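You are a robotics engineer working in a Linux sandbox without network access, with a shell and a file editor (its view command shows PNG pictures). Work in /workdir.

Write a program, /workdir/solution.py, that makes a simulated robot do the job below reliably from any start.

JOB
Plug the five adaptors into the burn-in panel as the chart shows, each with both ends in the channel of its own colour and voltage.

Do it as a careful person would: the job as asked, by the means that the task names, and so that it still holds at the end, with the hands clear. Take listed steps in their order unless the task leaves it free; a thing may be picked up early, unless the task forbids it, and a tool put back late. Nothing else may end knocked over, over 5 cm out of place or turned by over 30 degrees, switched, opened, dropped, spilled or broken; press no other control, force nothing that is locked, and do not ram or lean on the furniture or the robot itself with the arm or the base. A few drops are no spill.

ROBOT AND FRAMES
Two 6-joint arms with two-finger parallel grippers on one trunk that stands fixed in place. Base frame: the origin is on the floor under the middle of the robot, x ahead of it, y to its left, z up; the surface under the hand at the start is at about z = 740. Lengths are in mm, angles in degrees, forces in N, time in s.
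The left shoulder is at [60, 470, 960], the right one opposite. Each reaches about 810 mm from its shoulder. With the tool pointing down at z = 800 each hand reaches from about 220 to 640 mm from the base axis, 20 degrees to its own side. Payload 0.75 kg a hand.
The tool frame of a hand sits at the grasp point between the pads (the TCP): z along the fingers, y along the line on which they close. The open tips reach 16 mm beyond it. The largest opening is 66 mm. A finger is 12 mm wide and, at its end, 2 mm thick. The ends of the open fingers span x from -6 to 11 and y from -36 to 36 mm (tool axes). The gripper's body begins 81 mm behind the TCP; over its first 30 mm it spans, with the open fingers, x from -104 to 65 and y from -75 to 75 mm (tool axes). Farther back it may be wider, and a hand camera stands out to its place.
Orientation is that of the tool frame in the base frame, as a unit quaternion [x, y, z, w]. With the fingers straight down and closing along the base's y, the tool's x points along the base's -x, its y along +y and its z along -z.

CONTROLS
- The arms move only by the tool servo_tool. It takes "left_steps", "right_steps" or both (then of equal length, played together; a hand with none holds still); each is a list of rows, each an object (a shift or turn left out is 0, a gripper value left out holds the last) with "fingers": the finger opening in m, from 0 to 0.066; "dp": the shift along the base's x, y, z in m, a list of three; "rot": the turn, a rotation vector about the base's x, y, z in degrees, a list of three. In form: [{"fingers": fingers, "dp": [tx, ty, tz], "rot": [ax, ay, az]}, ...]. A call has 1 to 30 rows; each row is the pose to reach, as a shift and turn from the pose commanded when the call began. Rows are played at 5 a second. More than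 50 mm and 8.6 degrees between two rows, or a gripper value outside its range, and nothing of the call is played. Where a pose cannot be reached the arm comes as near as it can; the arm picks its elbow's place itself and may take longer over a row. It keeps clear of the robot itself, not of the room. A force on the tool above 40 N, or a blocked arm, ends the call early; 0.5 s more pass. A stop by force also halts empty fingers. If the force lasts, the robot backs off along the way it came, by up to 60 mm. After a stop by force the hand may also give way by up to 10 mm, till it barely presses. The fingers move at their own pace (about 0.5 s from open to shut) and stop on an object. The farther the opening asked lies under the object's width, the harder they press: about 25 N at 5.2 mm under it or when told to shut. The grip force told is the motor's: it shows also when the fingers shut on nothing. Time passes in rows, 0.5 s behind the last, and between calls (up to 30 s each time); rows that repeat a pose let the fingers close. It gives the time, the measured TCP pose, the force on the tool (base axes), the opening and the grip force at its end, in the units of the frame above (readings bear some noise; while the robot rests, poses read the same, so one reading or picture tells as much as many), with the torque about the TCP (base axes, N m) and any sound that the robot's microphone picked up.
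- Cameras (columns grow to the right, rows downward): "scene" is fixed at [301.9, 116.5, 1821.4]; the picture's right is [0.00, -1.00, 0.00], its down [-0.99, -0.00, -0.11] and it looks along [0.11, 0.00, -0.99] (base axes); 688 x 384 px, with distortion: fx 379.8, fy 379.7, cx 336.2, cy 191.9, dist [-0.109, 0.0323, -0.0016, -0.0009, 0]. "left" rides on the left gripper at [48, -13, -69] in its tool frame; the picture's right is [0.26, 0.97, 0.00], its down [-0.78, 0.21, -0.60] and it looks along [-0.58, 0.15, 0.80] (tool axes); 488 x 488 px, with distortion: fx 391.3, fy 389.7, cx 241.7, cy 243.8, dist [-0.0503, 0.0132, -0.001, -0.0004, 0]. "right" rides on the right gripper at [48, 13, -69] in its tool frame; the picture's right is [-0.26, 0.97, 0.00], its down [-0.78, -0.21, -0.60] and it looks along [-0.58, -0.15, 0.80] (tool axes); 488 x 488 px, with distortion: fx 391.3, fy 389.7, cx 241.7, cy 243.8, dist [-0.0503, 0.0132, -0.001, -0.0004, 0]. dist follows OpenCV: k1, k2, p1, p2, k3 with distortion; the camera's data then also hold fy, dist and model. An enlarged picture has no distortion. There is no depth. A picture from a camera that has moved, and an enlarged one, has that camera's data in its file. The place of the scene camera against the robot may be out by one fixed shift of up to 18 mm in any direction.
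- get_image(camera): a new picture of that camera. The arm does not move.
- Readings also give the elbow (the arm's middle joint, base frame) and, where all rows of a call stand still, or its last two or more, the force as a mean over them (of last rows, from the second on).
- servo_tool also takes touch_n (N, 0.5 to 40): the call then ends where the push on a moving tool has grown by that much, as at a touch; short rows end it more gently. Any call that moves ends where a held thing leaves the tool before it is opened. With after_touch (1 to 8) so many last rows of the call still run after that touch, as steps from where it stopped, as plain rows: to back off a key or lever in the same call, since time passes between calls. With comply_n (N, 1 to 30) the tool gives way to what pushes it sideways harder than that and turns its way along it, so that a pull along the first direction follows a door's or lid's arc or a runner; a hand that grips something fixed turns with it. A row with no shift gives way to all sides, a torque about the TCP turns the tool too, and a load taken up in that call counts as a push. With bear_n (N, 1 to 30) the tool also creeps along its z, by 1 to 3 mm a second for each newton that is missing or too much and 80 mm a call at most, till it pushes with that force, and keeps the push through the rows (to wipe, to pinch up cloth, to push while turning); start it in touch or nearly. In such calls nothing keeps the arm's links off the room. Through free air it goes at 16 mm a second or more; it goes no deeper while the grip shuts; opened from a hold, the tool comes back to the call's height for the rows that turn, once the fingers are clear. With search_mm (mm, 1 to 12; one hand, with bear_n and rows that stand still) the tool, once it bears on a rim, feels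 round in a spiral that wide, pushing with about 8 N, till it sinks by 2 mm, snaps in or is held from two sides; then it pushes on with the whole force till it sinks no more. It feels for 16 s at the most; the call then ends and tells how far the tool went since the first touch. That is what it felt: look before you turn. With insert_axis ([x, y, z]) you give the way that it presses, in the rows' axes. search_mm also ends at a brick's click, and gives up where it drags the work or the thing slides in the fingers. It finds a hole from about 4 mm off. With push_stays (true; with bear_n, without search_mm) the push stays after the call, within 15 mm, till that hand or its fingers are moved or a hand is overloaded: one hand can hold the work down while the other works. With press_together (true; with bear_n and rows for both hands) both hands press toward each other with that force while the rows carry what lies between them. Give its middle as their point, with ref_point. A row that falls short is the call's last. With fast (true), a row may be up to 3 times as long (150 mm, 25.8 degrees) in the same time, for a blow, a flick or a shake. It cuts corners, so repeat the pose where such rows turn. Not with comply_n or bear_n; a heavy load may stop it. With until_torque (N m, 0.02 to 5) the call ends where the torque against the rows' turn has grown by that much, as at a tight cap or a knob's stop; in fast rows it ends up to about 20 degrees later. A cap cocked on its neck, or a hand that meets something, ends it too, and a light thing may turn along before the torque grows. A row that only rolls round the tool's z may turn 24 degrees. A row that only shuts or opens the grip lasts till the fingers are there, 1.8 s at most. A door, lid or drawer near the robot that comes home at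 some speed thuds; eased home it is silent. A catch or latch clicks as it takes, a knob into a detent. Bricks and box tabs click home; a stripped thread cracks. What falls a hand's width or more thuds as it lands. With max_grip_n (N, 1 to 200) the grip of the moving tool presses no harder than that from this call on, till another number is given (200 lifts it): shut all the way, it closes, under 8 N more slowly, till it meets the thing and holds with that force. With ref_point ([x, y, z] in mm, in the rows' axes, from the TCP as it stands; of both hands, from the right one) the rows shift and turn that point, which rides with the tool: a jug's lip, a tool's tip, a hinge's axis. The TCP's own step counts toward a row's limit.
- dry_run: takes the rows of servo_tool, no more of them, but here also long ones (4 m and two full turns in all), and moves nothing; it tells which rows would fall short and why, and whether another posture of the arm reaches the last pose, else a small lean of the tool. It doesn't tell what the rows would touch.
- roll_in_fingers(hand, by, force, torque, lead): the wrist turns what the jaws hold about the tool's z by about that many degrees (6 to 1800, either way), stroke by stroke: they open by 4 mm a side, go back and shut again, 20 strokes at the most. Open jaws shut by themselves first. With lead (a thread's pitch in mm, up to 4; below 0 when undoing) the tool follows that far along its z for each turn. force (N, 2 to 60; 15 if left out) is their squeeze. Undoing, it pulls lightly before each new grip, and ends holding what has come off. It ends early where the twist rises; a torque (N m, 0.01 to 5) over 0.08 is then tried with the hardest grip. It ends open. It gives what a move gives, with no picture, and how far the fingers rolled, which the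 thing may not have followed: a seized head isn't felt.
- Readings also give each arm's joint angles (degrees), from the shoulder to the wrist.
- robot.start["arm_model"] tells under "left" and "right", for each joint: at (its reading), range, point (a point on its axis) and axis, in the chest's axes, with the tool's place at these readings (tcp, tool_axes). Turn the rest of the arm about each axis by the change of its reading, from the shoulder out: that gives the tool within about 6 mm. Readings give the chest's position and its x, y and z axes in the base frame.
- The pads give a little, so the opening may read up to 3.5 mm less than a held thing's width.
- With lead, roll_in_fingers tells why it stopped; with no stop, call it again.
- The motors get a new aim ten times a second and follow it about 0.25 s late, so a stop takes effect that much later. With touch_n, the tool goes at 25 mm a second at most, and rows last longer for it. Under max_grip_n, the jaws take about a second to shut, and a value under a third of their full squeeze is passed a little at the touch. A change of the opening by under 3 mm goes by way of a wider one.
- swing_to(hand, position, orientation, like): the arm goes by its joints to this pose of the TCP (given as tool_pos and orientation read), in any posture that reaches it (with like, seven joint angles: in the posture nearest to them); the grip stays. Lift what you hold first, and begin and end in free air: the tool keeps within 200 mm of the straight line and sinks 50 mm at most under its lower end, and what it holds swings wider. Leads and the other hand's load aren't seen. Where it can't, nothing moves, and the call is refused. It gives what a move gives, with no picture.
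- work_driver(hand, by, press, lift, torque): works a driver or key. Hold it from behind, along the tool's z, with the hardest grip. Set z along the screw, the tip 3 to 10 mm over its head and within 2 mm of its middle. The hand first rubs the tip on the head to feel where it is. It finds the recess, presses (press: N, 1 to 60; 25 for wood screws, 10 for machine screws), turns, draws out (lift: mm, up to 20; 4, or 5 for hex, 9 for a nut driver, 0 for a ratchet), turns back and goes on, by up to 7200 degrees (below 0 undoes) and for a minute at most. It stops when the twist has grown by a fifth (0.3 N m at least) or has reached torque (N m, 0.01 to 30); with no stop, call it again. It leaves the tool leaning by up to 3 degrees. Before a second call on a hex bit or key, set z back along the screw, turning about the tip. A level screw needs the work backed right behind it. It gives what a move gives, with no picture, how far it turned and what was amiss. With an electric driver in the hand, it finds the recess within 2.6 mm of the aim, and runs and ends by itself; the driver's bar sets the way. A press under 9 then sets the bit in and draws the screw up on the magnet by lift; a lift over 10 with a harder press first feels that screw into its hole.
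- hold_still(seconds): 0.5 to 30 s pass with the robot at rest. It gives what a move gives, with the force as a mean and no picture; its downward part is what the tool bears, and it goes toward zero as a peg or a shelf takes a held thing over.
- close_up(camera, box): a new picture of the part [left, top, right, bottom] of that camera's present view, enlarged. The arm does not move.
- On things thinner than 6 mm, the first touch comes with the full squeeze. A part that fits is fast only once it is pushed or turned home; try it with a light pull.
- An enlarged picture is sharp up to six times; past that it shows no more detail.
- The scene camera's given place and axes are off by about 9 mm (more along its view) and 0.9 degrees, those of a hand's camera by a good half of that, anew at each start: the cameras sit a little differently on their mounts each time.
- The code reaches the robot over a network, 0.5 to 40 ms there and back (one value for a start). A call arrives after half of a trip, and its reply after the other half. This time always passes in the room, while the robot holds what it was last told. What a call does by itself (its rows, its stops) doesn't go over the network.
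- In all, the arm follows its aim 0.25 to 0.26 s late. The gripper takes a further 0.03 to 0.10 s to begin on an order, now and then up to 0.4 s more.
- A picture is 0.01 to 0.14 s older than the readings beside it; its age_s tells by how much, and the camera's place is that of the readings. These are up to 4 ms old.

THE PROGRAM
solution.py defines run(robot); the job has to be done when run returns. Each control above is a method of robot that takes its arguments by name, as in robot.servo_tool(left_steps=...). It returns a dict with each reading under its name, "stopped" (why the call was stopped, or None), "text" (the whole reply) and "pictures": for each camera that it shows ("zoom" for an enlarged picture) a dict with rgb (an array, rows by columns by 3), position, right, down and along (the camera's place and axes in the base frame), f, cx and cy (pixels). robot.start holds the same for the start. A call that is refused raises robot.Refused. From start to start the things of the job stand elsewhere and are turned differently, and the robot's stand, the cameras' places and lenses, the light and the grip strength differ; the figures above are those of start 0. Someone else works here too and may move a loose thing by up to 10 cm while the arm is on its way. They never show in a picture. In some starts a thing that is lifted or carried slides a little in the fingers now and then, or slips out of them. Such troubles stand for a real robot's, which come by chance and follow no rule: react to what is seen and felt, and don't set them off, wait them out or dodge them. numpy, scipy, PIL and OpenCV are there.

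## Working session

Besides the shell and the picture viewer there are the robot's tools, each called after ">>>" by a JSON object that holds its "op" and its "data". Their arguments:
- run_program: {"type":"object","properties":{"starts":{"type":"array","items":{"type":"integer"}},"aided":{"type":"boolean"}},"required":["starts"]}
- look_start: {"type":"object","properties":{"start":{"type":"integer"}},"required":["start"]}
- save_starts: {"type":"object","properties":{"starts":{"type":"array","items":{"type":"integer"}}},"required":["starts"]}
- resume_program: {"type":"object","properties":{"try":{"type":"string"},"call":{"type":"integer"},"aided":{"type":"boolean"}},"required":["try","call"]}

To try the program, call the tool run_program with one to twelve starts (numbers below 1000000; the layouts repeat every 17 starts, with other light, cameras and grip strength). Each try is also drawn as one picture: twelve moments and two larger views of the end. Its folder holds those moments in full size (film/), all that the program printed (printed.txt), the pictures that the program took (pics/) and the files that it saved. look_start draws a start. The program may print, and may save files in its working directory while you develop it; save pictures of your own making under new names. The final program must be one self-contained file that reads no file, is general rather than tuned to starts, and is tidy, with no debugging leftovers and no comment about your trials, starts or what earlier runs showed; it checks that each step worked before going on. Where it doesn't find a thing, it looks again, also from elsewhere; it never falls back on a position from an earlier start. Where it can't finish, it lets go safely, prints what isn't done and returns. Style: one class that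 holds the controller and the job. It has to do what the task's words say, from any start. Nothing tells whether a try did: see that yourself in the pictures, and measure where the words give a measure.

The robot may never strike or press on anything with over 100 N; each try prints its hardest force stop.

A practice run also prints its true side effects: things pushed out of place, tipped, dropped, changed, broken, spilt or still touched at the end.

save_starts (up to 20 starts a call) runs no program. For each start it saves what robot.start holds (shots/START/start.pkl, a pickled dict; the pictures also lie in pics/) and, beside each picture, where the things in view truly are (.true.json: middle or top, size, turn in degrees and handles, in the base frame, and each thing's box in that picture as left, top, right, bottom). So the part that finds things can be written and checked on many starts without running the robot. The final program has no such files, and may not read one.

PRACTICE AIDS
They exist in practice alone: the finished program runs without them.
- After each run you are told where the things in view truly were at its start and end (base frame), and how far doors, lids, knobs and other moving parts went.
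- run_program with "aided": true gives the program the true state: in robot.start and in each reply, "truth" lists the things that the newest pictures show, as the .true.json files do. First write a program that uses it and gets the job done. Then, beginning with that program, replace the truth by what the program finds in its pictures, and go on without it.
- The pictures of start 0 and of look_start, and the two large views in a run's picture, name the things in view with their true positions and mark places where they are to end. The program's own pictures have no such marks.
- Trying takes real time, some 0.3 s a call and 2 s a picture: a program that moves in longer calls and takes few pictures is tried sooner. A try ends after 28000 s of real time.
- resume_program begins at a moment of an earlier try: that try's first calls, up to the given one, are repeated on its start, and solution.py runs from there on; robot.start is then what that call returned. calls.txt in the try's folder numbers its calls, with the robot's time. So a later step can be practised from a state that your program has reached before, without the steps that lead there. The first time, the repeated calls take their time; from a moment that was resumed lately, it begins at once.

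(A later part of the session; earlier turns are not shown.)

View /workdir/v/a.png

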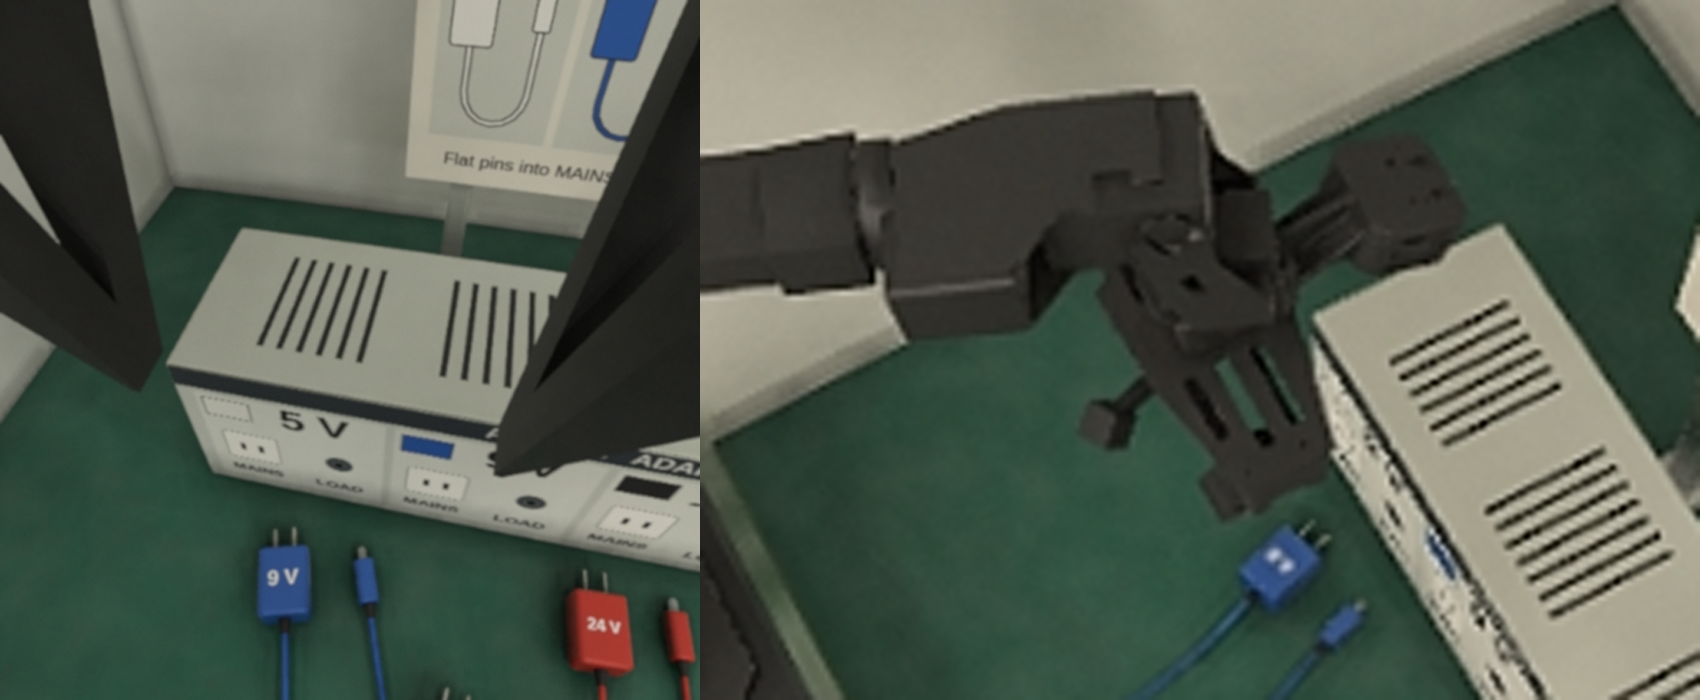

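```bash
cd /workdir/dev; wc -l core.py job.py debug.py; cat core.py
```

```text
  693 core.py
  769 job.py
   58 debug.py
 1520 total
"""Plugs the five adaptors into the burn-in panel, each with both ends in its own channel.

All places are in the panel's frame (mm): the origin lies on the table under the middle of its
face, x points into it, y to the left, z up.  The hand cameras measure where they are from the
print on that face, and where the fingers and plugs are from their outlines.
"""
from collections import namedtuple
from itertools import permutations, product
from types import SimpleNamespace

import cv2
import numpy as np
from numpy.linalg import inv, norm
from scipy.ndimage import gaussian_filter1d
from scipy.sparse import diags
from scipy.sparse.csgraph import dijkstra
from scipy.spatial.transform import Rotation

HANDS = ("left", "right")
COLOURS = ("white", "blue", "black", "yellow", "red")      # 5, 9, 12, 15 and 24 V, from the left
CHANNEL_PITCH, SOCKET_HEIGHT, PANEL_HEIGHT, PANEL_HALF_WIDTH = 124.0, 54.6, 133.0, 312.0
BOLD, FAINT, THIN = range(3)                               # the print has bold edges, faint edges and thin lines

# A plug's frame lies in the middle of its body's front face, with x along the pins.
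Shape = namedtuple("Shape", "length half_width half_height chamfer pins socket grip_back grip_down")
SHAPES = {"mains": Shape(42.0, 16.0, 12.0, 1.5, 16.0, 30.0, 22.0, 4.0),
          "load": Shape(28.0, 6.4, 6.4, 1.0, 10.0, -30.0, 14.0, 2.5)}
LEAD_LENGTH = 410.0
TABLE_LIGHT = 0.45                                         # against the bare face of the panel

# A part of the table: how far it reaches ahead of a point x, y and to its left, seen along yaw.
Area = namedtuple("Area", "y x yaw ahead left", defaults=(-110, 0, (-120, 40), (-120, 120)))

# A hand's frame has the tool's axes and lies between the finger tips.
TIPS = np.array([2.3, 0.0, 17.5])
JOINTS = [0, 1, 3, 4, 5, 6]
STICK_BAND = np.radians([0.33, 0.0, 0.2, 0.1, 0.08, 0.08])         # how far a sliding joint trails its aim,
LOAD_BAND = np.radians([0.0, 0.15, 0.11, 0.1, 0.1, 0.0]) / 100     # and farther for each mm of gravity's lever
STIFFNESS = np.array([172e3, 172e3, 166e3, 57e3, 57e3, 57e3])      # N mm per radian
OPEN, PINCH, FINGER_PLAY = 66.0, 22.0, 8.0
CRUISE = 92.0                                                      # finger tips above all plugs and leads
SURVEY = (230, 80, -70, -180, -310)                                # the y of views that show the whole bench
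TRIES = 14                                                         # at each plug
MAP_X, MAP_Y = np.arange(-380, 0, 1.0), np.arange(-480, 480, 1.0)
MAP = MAP_X[:, None] + 1j * MAP_Y                                  # the points of the table, as x + iy


# ---------------------------------------------------------------- geometry

def frame(position=(0, 0, 0), rotation=np.eye(3)):
    pose = np.eye(4)
    pose[:3, :3], pose[:3, 3] = rotation, position
    return pose


def turn(degrees):
    return cv2.Rodrigues(np.radians(np.array(degrees, float)))[0]


def turn_of(rotation):
    return Rotation.from_matrix(rotation[:3, :3]).as_rotvec(degrees=True)


def twist(x):
    return frame(x[:3], turn(x[3:6]))


def carry(pose, points):
    return np.asarray(points, float) @ pose[:3, :3].T + pose[:3, 3]


def ramp(x, zero, one):
    return np.clip((x - zero) / (one - zero), 0, 1)


def attitude(yaw, tilt):
    """The tool pointing down, leant by tilt so that the fingers point ahead, and turned by yaw."""
    return turn((0, 0, yaw)) @ turn((0, -tilt, 0)) @ np.diag([-1.0, 1.0, -1.0])


def heading(pose):
    """The yaw of a hand."""
    return np.degrees(np.arctan2(-pose[0, 1], pose[1, 1]))


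def socket_pose(colour, kind):
    return frame((0, lane(colour) + SHAPES[kind].socket, SOCKET_HEIGHT))


def angles_of(pose):
    """Yaw, pitch and roll."""
    return np.degrees([np.arctan2(pose[1, 0], pose[0, 0]), -np.arcsin(pose[2, 0]), np.arctan2(pose[2, 1], pose[2, 2])])


def rolled(pose, degrees):
    return pose @ frame(rotation=turn((degrees, 0, 0)))


def middle_of(kind, pose):
    return carry(pose, (-SHAPES[kind].length / 2, 0, 0))


def tail_of(kind, pose):
    """Where the lead leaves a plug's sleeve, as x + iy."""
    return complex(*carry(pose, (-SHAPES[kind].length - 12, 0, 0))[:2])


def lying(kind, x, y, yaw, pitch=0, roll=0, lift=0):
    """The frame of a plug that lies on the table with the middle of its body at x, y."""
    pose = rolled(frame((x, y, 0), turn((0, 0, yaw)) @ turn((0, pitch, 0))), roll) @ frame((SHAPES[kind].length / 2, 0, 0))
    return frame((0, 0, lift - carry(pose, SOLIDS[kind])[:, 2].min())) @ pose


def righted(kind, pose):
    """The same plug with a roll from -45 to 135 degrees: an adaptor fits either way up, a barrel at any roll."""
    roll = angles_of(pose)[2]
    return rolled(pose, -roll if kind == "load" else -180 * ((roll + 45) // 180))


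def on_its_side(pose):
    return angles_of(pose)[2] > 45


def holds_on(kind, place, tilt):
    """The ways to hold a plug that lies so, each with its cost, as the hand's frame in the plug's.
    Those near this tilt are best; the steep ones are for a plug that lies near the robot."""
    shape, across = SHAPES[kind], rolled(np.eye(4), -90 * on_its_side(place))
    ways = [(abs(other - tilt) / 12, other) for other in range(12, 43, 3)] + [(4 - other / 8, other) for other in (4, -4, -12)]
    return [(cost, across @ frame((-shape.grip_back, 0, -shape.grip_down), attitude(0, other))) for cost, other in sorted(ways)]


def width_in(kind, hold):
    """How wide a plug is between fingers that hold it so."""
    return 2 * (SHAPES[kind].half_width if abs(hold[1, 1]) > 0.7 else SHAPES[kind].half_height)


def off_the_table(pose, opening):
    """The hand's pose, raised as far as the open fingers need."""
    return frame((0, 0, max(0, 0.5 - carry(pose, np.vstack(finger_solids(opening)))[:, 2].min()))) @ pose


def lane(colour):
    """The y of the middle of a channel, along which its lead hangs once it is plugged in."""
    return (2 - COLOURS.index(colour)) * CHANNEL_PITCH


def box(xs, ys, zs):
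    return np.array([[x, y, z] for x in xs for y in ys for z in zs], float)


def plug_solid(shape, radius=4.0):
    arc = np.radians(np.arange(0, 91, 18))
    rings = ((0, shape.chamfer), (-shape.chamfer, 0), (shape.chamfer - shape.length, 0), (-shape.length, shape.chamfer))
    return np.vstack([np.c_[0 * arc + x, sy * (shape.half_width - radius + (radius - inset) * np.cos(arc)),
                            sz * (shape.half_height - radius + (radius - inset) * np.sin(arc))]
                      for x, inset in rings for sy in (-1, 1) for sz in (-1, 1)])


def sleeve_solid(shape):
    """The black cone from which the lead comes, its wide end first."""
    arc = np.arange(16) * np.pi / 8
    return np.vstack([np.c_[0 * arc - shape.length - back, radius * np.cos(arc), radius * np.sin(arc) - 0.35]
                      for back, radius in ((0, 3.85), (10, 2.6))])


def finger_solids(opening, length=35.0):
    return [np.array([[x, side * (opening / 2 + y), -d] for d in (0, length)
                      for y, flare in ((0.29 + 0.076 * d, 0.31), (2.07 + 0.38 * d, 0.22))
                      for x in (-5.05 - 0.31 * d, 5.05 + flare * d)]) for side in (-1, 1)]


def panel_print():
    """Points on the edges of the print: place, direction (the dark side to its left), and sort."""
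    rows = []

    def line(start, end, count, sort=BOLD):
        start, way = np.array(start, float), np.subtract(end, start)
        rows.extend([*(start + way * (i + 0.5) / count), *(way / norm(way)), sort] for i in range(count))

    def rectangle(y0, y1, z0, z1, corner, across, upright, sort=BOLD):
        line((y0 + corner, z0), (y1 - corner, z0), across, sort)
        line((y1, z0 + corner), (y1, z1 - corner), upright, sort)
        line((y1 - corner, z1), (y0 + corner, z1), across, sort)
        line((y0, z1 - corner), (y0, z0 + corner), upright, sort)

    for colour in COLOURS:
        _, y, z = socket_pose(colour, "mains")[:3, 3]
        rectangle(y - 19.15, y + 18.85, z - 16.9, z + 17.1, 3, 8, 8, THIN)                          # the mains plate
        rectangle(y - 5.0, y + 25.1, z + 34.1, z + 53.3, 1.5, 6, 4, THIN if colour == "white" else BOLD)    # the swatch
        for slot in (y - 6.35, y + 6.35):
            rectangle(slot - 1.6, slot + 1.6, z - 4, z + 4, 0.8, 1, 3)
        _, y, z = socket_pose(colour, "load")[:3, 3]
        rows.extend([y + 8.9 * np.cos(a), z + 0.3 + 8.9 * np.sin(a), -np.sin(a), np.cos(a), BOLD]
                    for a in np.arange(20) * np.pi / 10)
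        y = lane(colour)
        rectangle(y + 59.1, y - 59.1, 14, 86, 0, 0, 10, FAINT)                                      # the channel's sides
        for right, left in ((40.3, 48.65), (28.5, 30.1), (19.8, 26.75), (-14.75, -13.0), (-40.4, -38.6)):
            rectangle(y + right, y + left, 21.5, 26, 0, 0, 2)                                       # MAINS, LOAD
        y -= 27.8 if colour in COLOURS[:2] else 36.1
        for start, end, count in (((3.05, 91), (8.55, 106), 4), ((-8.55, 106), (-3.05, 91), 4),     # the V
                                  ((4.3, 106), (2.15, 99), 2), ((-2.15, 99), (-4.3, 106), 2)):
            line(np.add(start, (y, 0)), np.add(end, (y, 0)), count)
    line((-308, SOCKET_HEIGHT + 61.3), (308, SOCKET_HEIGHT + 61.3), 80)
    line((308, SOCKET_HEIGHT - 52.5), (-308, SOCKET_HEIGHT - 52.5), 60)
    rows = np.array(rows, float)
    return np.c_[0 * rows[:, 0], rows[:, :2]], np.c_[0 * rows[:, 0], rows[:, 2:4]], rows[:, 4]


SOLIDS = {kind: plug_solid(shape) for kind, shape in SHAPES.items()}
SLEEVES = {kind: sleeve_solid(shape) for kind, shape in SHAPES.items()}
PRINT_POINTS, PRINT_WAYS, PRINT_SORTS = panel_print()
GRIPPER_BODY = np.vstack([box(np.linspace(-102, -40, 8), (-22, 22), [-98]), box([-20], (-75, 75), [-80]), box([65], (-25, 25), [-90]),
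                          *(box([-7.5 - 0.31 * d], (-20, 20), [-d]) for d in (70, 78, 90))])     # and the fingers' roots
PANEL_SOLID = box((0, 120), np.linspace(-1, 1, 65) * (PANEL_HALF_WIDTH + 4), (0, PANEL_HEIGHT))


def rows_along(path, pace):
    """Rows for servo_tool that go straight from pose to pose of the path, at about pace mm a row."""
    legs = [(start, end[:3, 3] - start[:3, 3], turn_of(end @ inv(start))) for start, end in zip(path, path[1:])]
    counts = np.array([max(norm(shift) / pace, norm(rotation) / 6, 0.1) for _, shift, rotation in legs])
    counts = np.ceil(counts * min(1, (30 - len(legs)) / counts.sum())).astype(int)
    return [{"dp": ((start[:3, 3] + shift * i / count - path[0][:3, 3]) / 1000).tolist(),
             "rot": turn_of(turn(rotation * i / count) @ start[:3, :3] @ path[0][:3, :3].T).tolist()}
            for (start, shift, rotation), count in zip(legs, counts) for i in range(1, count + 1)]


def wrist_bend(joints):
    """By how many degrees the wrist is bent down from the line of the forearm.  It locks when straight."""
    return np.degrees(joints[4]) * np.cos(joints[3])


def joint_step(jacobian, start, end):
    """The small turn of the joints that takes the tool from one pose to another, and how far that is."""
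    weight = np.array([1, 1, 1, 200, 200, 200.0])
    way, jacobian = weight * np.r_[(end - start)[:3, 3], np.radians(turn_of(end @ inv(start)))], jacobian * weight[:, None]
    return np.linalg.solve(jacobian.T @ jacobian + 10 * np.eye(6), jacobian.T @ way), norm(way)


def adjust(residuals, x, sigma, scale, rounds=4):
    """Robust least squares, with a prior of spread sigma round zero; gives x, residuals, covariance."""
    x, sigma = np.array(x, float), np.array(sigma, float)
    for _ in range(rounds):
        r = residuals(x)
        jacobian = np.array([(residuals(x + 0.01 * e) - r) * 100 for e in np.eye(len(x))]).T
        weight = 1 / (1 + (r / scale) ** 2) ** 2 / scale ** 2
        hessian = jacobian.T @ (jacobian * weight[:, None]) + np.diag(sigma ** -2.0)
        x = x - np.linalg.solve(hessian, jacobian.T @ (weight * r) + x / sigma ** 2)
    return x, residuals(x), inv(hessian)


# ---------------------------------------------------------------- pictures

def make_view(picture):
    """A picture without distortion, with its lens and the camera's pose as the arm reads it."""
    lens = np.array([[picture["f"], 0, picture["cx"]], [0, picture.get("fy", picture["f"]), picture["cy"]], [0, 0, 1.0]])
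    rgb = np.asarray(picture["rgb"])
    if picture.get("dist") is not None:
        maps = cv2.initUndistortRectifyMap(lens, np.array(picture["dist"], float), None, lens, rgb.shape[1::-1], cv2.CV_32FC1)
        rgb = cv2.remap(rgb, *maps, cv2.INTER_CUBIC, borderMode=cv2.BORDER_REPLICATE)
    axes = Rotation.from_matrix(np.array([picture["right"], picture["down"], picture["along"]]).T).as_matrix()
    return SimpleNamespace(rgb=rgb.astype(np.float32), dim=rgb.min(2).astype(np.float32), lens=lens,
                           read=frame(picture["position"], axes), hidden=np.zeros(rgb.shape[:2], np.uint8))


def pixels(view, to_camera, points):
    seen = carry(to_camera, points)
    return seen[..., :2] / np.maximum(seen[..., 2:], 5.0) * np.diag(view.lens)[:2] + view.lens[:2, 2]


def sample(image, uv):
    uv = uv.astype(np.float32)
    if uv.ndim == 2:
        return sample(image, uv[None])[0] if len(uv) else image[0, :0]
    return cv2.remap(image, uv[..., 0], uv[..., 1], cv2.INTER_LINEAR, borderMode=cv2.BORDER_REPLICATE)


def within(view, uv, margin=3):
    return ((uv > margin) & (uv < np.array(view.dim.shape[::-1]) - 1 - margin)).all(-1)


def cover(view, solids, grow):
    """The mask of what convex solids, each given with its pose in the camera, hide."""
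    mask = np.zeros(view.dim.shape, np.uint8)
    for to_camera, corners in solids:
        corners = corners[carry(to_camera, corners)[:, 2] > 5]
        if len(corners):
            cv2.fillConvexPoly(mask, cv2.convexHull(np.clip(pixels(view, to_camera, corners), -9999, 9999).astype(np.int32)), 1)
    return cv2.dilate(mask, np.ones((2 * grow + 1,) * 2, np.uint8))


def profiles(image, uv, normals, reach):
    steps = np.arange(-reach, reach + 0.1, 0.5)
    rays = uv[:, None] + steps[None, :, None] * normals[:, None]
    return steps, sum(sample(image, rays + k * (normals[:, ::-1] * [1, -1])[:, None]) for k in (-1, 0, 1)) / 3


def peaks(steps, score):
    at, rows = np.clip(score.argmax(1), 1, len(steps) - 2), np.arange(len(score))
    before, top, after = score[rows, at - 1], score[rows, at], score[rows, at + 1]
    shift = 0.25 * np.clip((before - after) / np.minimum(before - 2 * top + after, -1e-9), -1, 1)
    return steps[at] + shift, np.where((top >= before) & (top >= after), top, 0)


def panel_grey(view, camera):
    """The colour of the bare face of the panel in this picture, or None where too little shows."""
    points = np.vstack([carry(socket_pose(colour, "mains"), box([0], (-25, -30, -35, -40, -75, -80, -85), (-38, -10, 0, 16, 22)))
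                        for colour in COLOURS])
    uv = pixels(view, inv(camera), points)
< truncated lines 314-430 >
...anBlur(shade, (0, 0), 1), corners


def swatches_agree(view, camera):
    """Whether the channels in view have the colours that the chart gives them."""
    grey = panel_grey(view, camera)
    if grey is None:
        return False
    balance(view, grey)
    verdicts = []
    for colour in COLOURS:
        uv = pixels(view, inv(camera) @ socket_pose(colour, "mains"), box([0], (0, 10, 20), (39, 44, 49)))
        if within(view, uv).all() and not sample(view.hidden, uv).any():
            verdicts.append(np.median(sample(likeness(view.tints, colour), uv)) > 0.5)
    return bool(verdicts) and all(verdicts)


def find_panel(view, step=1.5):
    """Finds the panel, upright somewhere ahead of the robot, with no earlier pose to go by."""
    template, corners = channel_template(step)
    rows, columns = template.shape
    y, z = np.meshgrid(np.arange(560, -560, -step), np.arange(140, -140, -step))
    matches = []
    for distance in range(470, 650, 25):
        for roll in (-4, 0, 4):
            plane = carry(frame((distance, 100, 805), turn((roll, 0, 0))), np.dstack([0 * y, y, z]))
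            uv = pixels(view, inv(view.read), plane)
            score = cv2.matchTemplate(cv2.GaussianBlur(sample(view.dim, uv), (0, 0), 1), template, cv2.TM_CCOEFF_NORMED)
            whole = cv2.erode(within(view, uv, 0).astype(np.uint8), np.ones(template.shape), anchor=(0, 0))
            score *= whole[:score.shape[0], :score.shape[1]]
            i, j = np.unravel_index(score.argmax(), score.shape)
            matches.append((score[i, j], plane[i, j], uv[[i, i, i + rows - 1, i + rows - 1], [j, j + columns - 1, j + columns - 1, j]]))
    best = None
    for _, place, uv in sorted(matches, key=lambda match: -match[0])[:3]:
        for colour in COLOURS:
            points = carry(socket_pose(colour, "mains"), corners)
            camera, middle = frame(points[0] - place) @ view.read, frame(points.mean(0))
            x, _, _ = adjust(lambda x: (pixels(view, inv(camera) @ middle @ twist(x) @ inv(middle), points) - uv).ravel(),
                             np.zeros(6), [30, 30, 30, 4, 4, 4], 4)
            fit = track_panel(view, middle @ inv(twist(x)) @ inv(middle) @ camera, [20, 20, 20, 4, 4, 4],
                              (8, 8, 6, 5, 4, 3, 2), pivot=(0, 0, 250))
            if fit.count > (best.count if best else 80) and swatches_agree(view, fit.camera):
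                best = fit
    return best


# ---------------------------------------------------------------- solids in a picture

def outline(view, to_camera, corners, gap=5.0):
    """Points on a convex solid's outline, their outward normals, and the corners they lie between."""
    uv = pixels(view, to_camera, corners)
    first = cv2.convexHull(uv.astype(np.float32), returnPoints=False).ravel()
    second = np.roll(first, -1)
    sides = uv[second] - uv[first]
    lengths = norm(sides, axis=1) + 1e-9
    normals = sides[:, ::-1] * [1, -1] / lengths[:, None]
    normals *= np.sign((normals * (uv[first] - uv[first].mean(0))).sum(1))[:, None]
    ends = np.r_[0, np.cumsum(lengths)]
    places = np.arange(gap / 2, min(ends[-1], 5000), gap)
    side = np.searchsorted(ends, places) - 1
    first, second, part = first[side], second[side], (places - ends[side]) / lengths[side]
    depth = np.maximum(carry(to_camera, corners)[:, 2], 5)
    part = (part * depth[first] / (part * depth[first] + (1 - part) * depth[second]))[:, None]
    return corners[first] * (1 - part) + corners[second] * part, normals[side], np.minimum(first, second)


def outline_marks(view, uv, normals, like, reach):
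    """Where, along each normal, the solid's colour ends; and whether it does."""
    steps, share = profiles(like, uv, normals, reach + 4)
    slope = norm(gaussian_filter1d(profiles(view.colour, uv, normals, reach + 4)[1], 1.5, axis=1, order=1), axis=2)
    drop = np.clip(share[:, :-10] - share[:, 10:], 0, 1)
    score = np.sqrt(slope[:, 5:-5] / (slope.max(1, keepdims=True) + 1e-6) * drop) * (drop > 0.3)
    offset, strength = peaks(steps[5:-5], score * np.exp(-0.25 * (steps[5:-5] / reach) ** 2))
    return uv + normals * offset[:, None], strength > 0.35


def fit_solids(view, placed, parts, sigma, reaches, hidden=None):
    """Fits the parameters x of placed(x), a pose in the camera, to the outlines of some solids.
    Each part is a solid, the likeness of its colour, and how many of its corners lie on sides that show."""
    x = np.zeros(len(sigma))
    for reach in reaches:
        columns, whole = [], 0
        for solid, like, corners_used in parts:
            points, normals, corner = outline(view, placed(x), solid)
            uv = pixels(view, placed(x), points)
            whole += (corner < corners_used).sum()
            shown = within(view, uv, 5) & (corner < corners_used)
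            if hidden is not None:
                shown &= sample(hidden, uv) == 0
            if shown.any():
                columns.append((points[shown], normals[shown], *outline_marks(view, uv[shown], normals[shown], like, reach)))
        if sum(len(column[0]) for column in columns) < 6:
            return SimpleNamespace(x=x, count=0, share=0.0, shown=0.0)
        points, normals, marks, found = map(np.concatenate, zip(*columns))
        points, normals, marks = points[found], normals[found], marks[found]
        x, r, _ = adjust(lambda x: ((pixels(view, placed(x), points) - marks) * normals).sum(1), x, sigma, max(0.8, reach / 3))
    count = int((abs(r) < 1.3).sum())
    return SimpleNamespace(x=x, count=count, share=count / len(found), shown=len(found) / whole)


def table_pixels(view, xs, ys, z):
    x, y = np.meshgrid(xs, ys, indexing="ij")
    points = np.dstack([x, y, 0 * x + z])
    uv = pixels(view, inv(view.camera), points)
    return uv, within(view, uv, 0) & (carry(inv(view.camera), points)[..., 2] > 20)


def plug_candidates(view, like, kind):
    """Places and turns at which the colour's patch has the plug's outline, best first."""
    shape, eye = SHAPES[kind], view.camera[:3, 3]
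    height, free = shape.half_height, 1 - view.off_table.astype(np.float32)
    uv, shown = table_pixels(view, MAP_X[::2], MAP_Y[::2], height)
    patch = sample(like * free, uv) * shown
    blobs = cv2.GaussianBlur(patch, (0, 0), shape.half_width / 3.5) - 0.7 * cv2.GaussianBlur(patch, (0, 0), shape.half_width)
    tops = np.argwhere((blobs == cv2.dilate(blobs, np.ones((int(shape.half_width) | 1,) * 2))) & (blobs > 0.2))
    radius, play = int(0.8 * shape.length + 1.2 * height), 12
    grid = np.arange(-radius - play, radius + play + 1.0)
    found = []
    for i, j in tops[np.argsort(-blobs[tuple(tops.T)])][:12]:
        middle = np.array([MAP_X[2 * i], MAP_Y[2 * j]])
        uv, shown = table_pixels(view, middle[0] + grid, middle[1] + grid, height)
        local = (sample(like, uv) - 0.5) * sample(free, uv) * shown
        best = (0,)
        for yaw in range(-90, 90, 10):
            corners = carry(lying(kind, *middle, yaw), SOLIDS[kind])
            shadow = (eye + (corners - eye) * (height - eye[2]) / (corners[:, 2:] - eye[2]))[:, :2] - middle + radius
            body = np.zeros((2 * radius + 1,) * 2, np.uint8)
            cv2.fillConvexPoly(body, cv2.convexHull(np.round(shadow[:, ::-1] * 8).astype(np.int32)), 1, shift=3)
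            ring = cv2.dilate(body, np.ones((9, 9))) - body
            score = cv2.matchTemplate(local, (body / body.sum() - ring / max(ring.sum(), 1)).astype(np.float32), cv2.TM_CCORR)
            at = np.unravel_index(score.argmax(), score.shape)
            best = max(best, (score[at], *(middle + at - play), yaw))
        if best[0] > 0.5:
            found.append(best)
    return sorted(found, reverse=True)


def fit_plug(view, plug, posed, sigma, reaches, hidden):
    """Fits posed(x), a plug's pose, to its outline, which is sought within each reach (mm) in turn."""
    colour, kind = plug
    to_camera = inv(view.camera)
    scale = view.lens[0, 0] / norm(middle_of(kind, to_camera @ posed(np.zeros(6))))
    parts = [(SOLIDS[kind], likeness(view.tints, colour), np.inf)]
    parts += [(SLEEVES[kind], likeness(view.tints, "black"), 16)] if colour != "black" else []
    fit = fit_solids(view, lambda x: to_camera @ posed(x), parts, sigma, [2 + reach * scale for reach in reaches], hidden)
    fit.pose = posed(fit.x)
    return fit


def fit_near(view, plug, poses, sigma, reaches, hidden):
    """The best fit of a plug that is shifted and turned, within sigma, from one of these poses."""
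    middle = frame((-SHAPES[plug[1]].length / 2, 0, 0))
    if plug[1] == "load":
        poses, sigma = [rolled(pose, roll) for pose in poses for roll in (0, 45)], [*sigma[:3], 12, *sigma[4:]]
    fit = max((fit_plug(view, plug, lambda x: pose @ middle @ twist(x) @ inv(middle), sigma, reaches, hidden) for pose in poses),
              key=lambda fit: fit.count)
    fit.pose = righted(plug[1], fit.pose)
    return fit


def fit_lying(view, plug, pose):
    """Fits a plug on the table near this pose.  Its lead may have rolled it, or lie under it."""
    kind, eye = plug[1], view.camera[:3, 3]
    middle, (yaw, _, first) = middle_of(kind, pose), angles_of(pose)
    lift = 0.3 if view.anchored else 3
    guesses = [(0, [5, 5, 10, 0.1, 12 if kind == "load" else 0.1, lift])]
    guesses += [(roll, [5, 5, 10, 4, 10, lift + 0.7]) for roll in ((45, 0) if kind == "load" else (first, 90, 20, -20, 50, -50))]
    best = None
    for roll, sigma in guesses:
        x, y, _ = eye + (middle - eye) * (middle_of(kind, lying(kind, 0, 0, 0, 0, roll))[2] - eye[2]) / (middle[2] - eye[2])
        fit = fit_plug(view, plug, lambda change: lying(kind, *(change + (x, y, yaw, 0, roll, 0))), sigma, (4, 2, 1, 0), view.off_table)
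        best = fit if best is None or fit.share > max(0.55, best.share + 0.08) else best
        if best.share > 0.78:
            break
    best.pose = righted(kind, best.pose)
    return best


def filled(view, plug, pose):
    """How much of the plug's outline at this pose has its colour."""
    inside = cover(view, [(inv(view.camera) @ pose, SOLIDS[plug[1]])], 0) > view.off_table
    return likeness(view.tints, plug[0])[inside].sum() / max(inside.sum(), 1)


def lead_cue(view, plug, pose):
    """How much the picture shows of a black sleeve and a lead behind the plug: 0 to 1, or None."""
    colour, kind = plug
    shape, to_camera = SHAPES[kind], inv(view.camera) @ rolled(pose, -angles_of(pose)[2])
    hidden = view.off_table | cover(view, [(inv(view.camera) @ pose, SOLIDS[kind])], 1)
    fan = box([-1], np.linspace(-0.45, 0.45, 19), np.linspace(-0.3, 0, 3) * (kind == "mains"))
    shares = []
    for shade, distances, spread in (("black", (3, 5, 7), 0.3), (colour, (20, 24, 28, 32), 1)):
        uv = pixels(view, to_camera, np.array(distances)[:, None, None] * fan * [1, spread, spread] - [shape.length, 0, 0])
        shown = (within(view, uv) & (sample(hidden, uv) == 0)).mean(1) > 0.7
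        shares.extend(sample(likeness(view.tints, shade), uv).max(1)[shown])
    return np.mean(shares) if len(shares) > 1 else None


def find_lying(view, plug, expected=None):
    """The best match for a plug that lies on the table, or None.  Less will do at an expected place."""
    colour, kind = plug
    best = None
    for score, x, y, yaw in plug_candidates(view, likeness(view.tints, colour), kind)[:3]:
        fit = fit_lying(view, plug, lying(kind, x, y, yaw))
        ways = (fit.pose, fit.pose @ frame((-SHAPES[kind].length, 0, 0), turn((0, 0, 180))))
        cues = [0.5 if cue is None else cue for cue in (lead_cue(view, plug, way) for way in ways)]
        way = np.argmax([cue + 0.3 * pose[0, 0] for cue, pose in zip(cues, ways)])
        fit.pose, fit.score = righted(kind, ways[way]), score + fit.share * fit.shown + 0.5 * cues[way]
        if expected is not None and norm((fit.pose - expected)[:2, 3]) < 15:
            fit.score += 0.45
        if fit.score > (best.score if best else 1.76):
            best = fit
    return best


# ---------------------------------------------------------------- leads

def on_map(image, points):
    """What a map of the table holds at points given as x + iy."""
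    return sample(image, np.stack([points.imag - MAP_Y[0], points.real - MAP_X[0]], -1))


def trace_lead(table, colour, start, goal):
    """The lead's course, as x + iy, from a point to a part of the map: the way that keeps best to its colour."""
    own = cv2.GaussianBlur(likeness(table, colour), (0, 0), 0.8)
    cost = (0.2 + 10 * (1 - own) ** 2 + 15 * likeness(table, "table") * (1 - own)).ravel()
    steps = {1: 1, len(MAP_Y): 1, len(MAP_Y) - 1: 2 ** 0.5, len(MAP_Y) + 1: 2 ** 0.5}
    graph = diags([(cost[step:] + cost[:-step]) * length for step, length in steps.items()], list(steps))
    first = abs(MAP - start).argmin()
    costs, before = dijkstra(graph, directed=False, indices=first, return_predecessors=True)
    cells = [np.where(goal.ravel(), costs, np.inf).argmin()]
    while cells[-1] != first:
        cells.append(before[cells[-1]])
    return gaussian_filter1d(MAP.ravel()[cells[::-1]], 3, mode="nearest")


def crossings_of(table, colours, leads):
    """Where two leads cross: how far along each of them, and which of the two lies on top."""
    def straddles(lead, other):
        sides = ((other[None] - lead[:-1, None]) * np.diff(lead).conj()[:, None]).imag > 0
        return sides[:, 1:] != sides[:, :-1]

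    along = np.argwhere(straddles(*leads) & straddles(*leads[::-1]).T)
    shares = [on_map(cv2.GaussianBlur(likeness(table, colour), (0, 0), 0.8), leads[0][along[:, 0]]) for colour in colours]
    return along, (shares[1] > shares[0]).astype(int)


def end_labels(along, tops):
    """Fox's colouring of two leads: a lead's label is mirrored in the other's wherever it passes under it.
    Gives the labels at the four ends.  The leads are unlinked if each has the same label at both its ends."""
    dips = [np.sort(along[tops != lead, lead]) for lead in (0, 1)]
    firsts, count = (0, len(dips[0]) + 1), len(tops)
    system = np.zeros((count + 2,) * 2)
    for row, (at, top) in enumerate(zip(along, tops)):
        over, under = (firsts[lead] + np.searchsorted(dips[lead], at[lead]) for lead in (top, 1 - top))
        system[row, [under, under + 1, over]] = 1, 1, -2
    system[[count, count + 1], firsts] = 1
    return np.linalg.lstsq(system, np.eye(count + 2)[-1], rcond=None)[0][[0, firsts[1] - 1, firsts[1], -1]]


def link_after(labels, first, second):
    """How far two leads stay linked, their ends lying in a row with these labels, once the first end
    has been carried past the second, the second past the first, and both back to their places."""
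    labels, side = list(labels), np.sign(second - first)
    for start, end in ((first, second), (second - side, second), (second - side, first)):
        step = 1 if end > start else -1
        for at in range(start, end, step):
            labels[at], labels[at + step] = 2 * labels[at] - labels[at + step], labels[at]
    return abs(labels[0] - labels[1])
```

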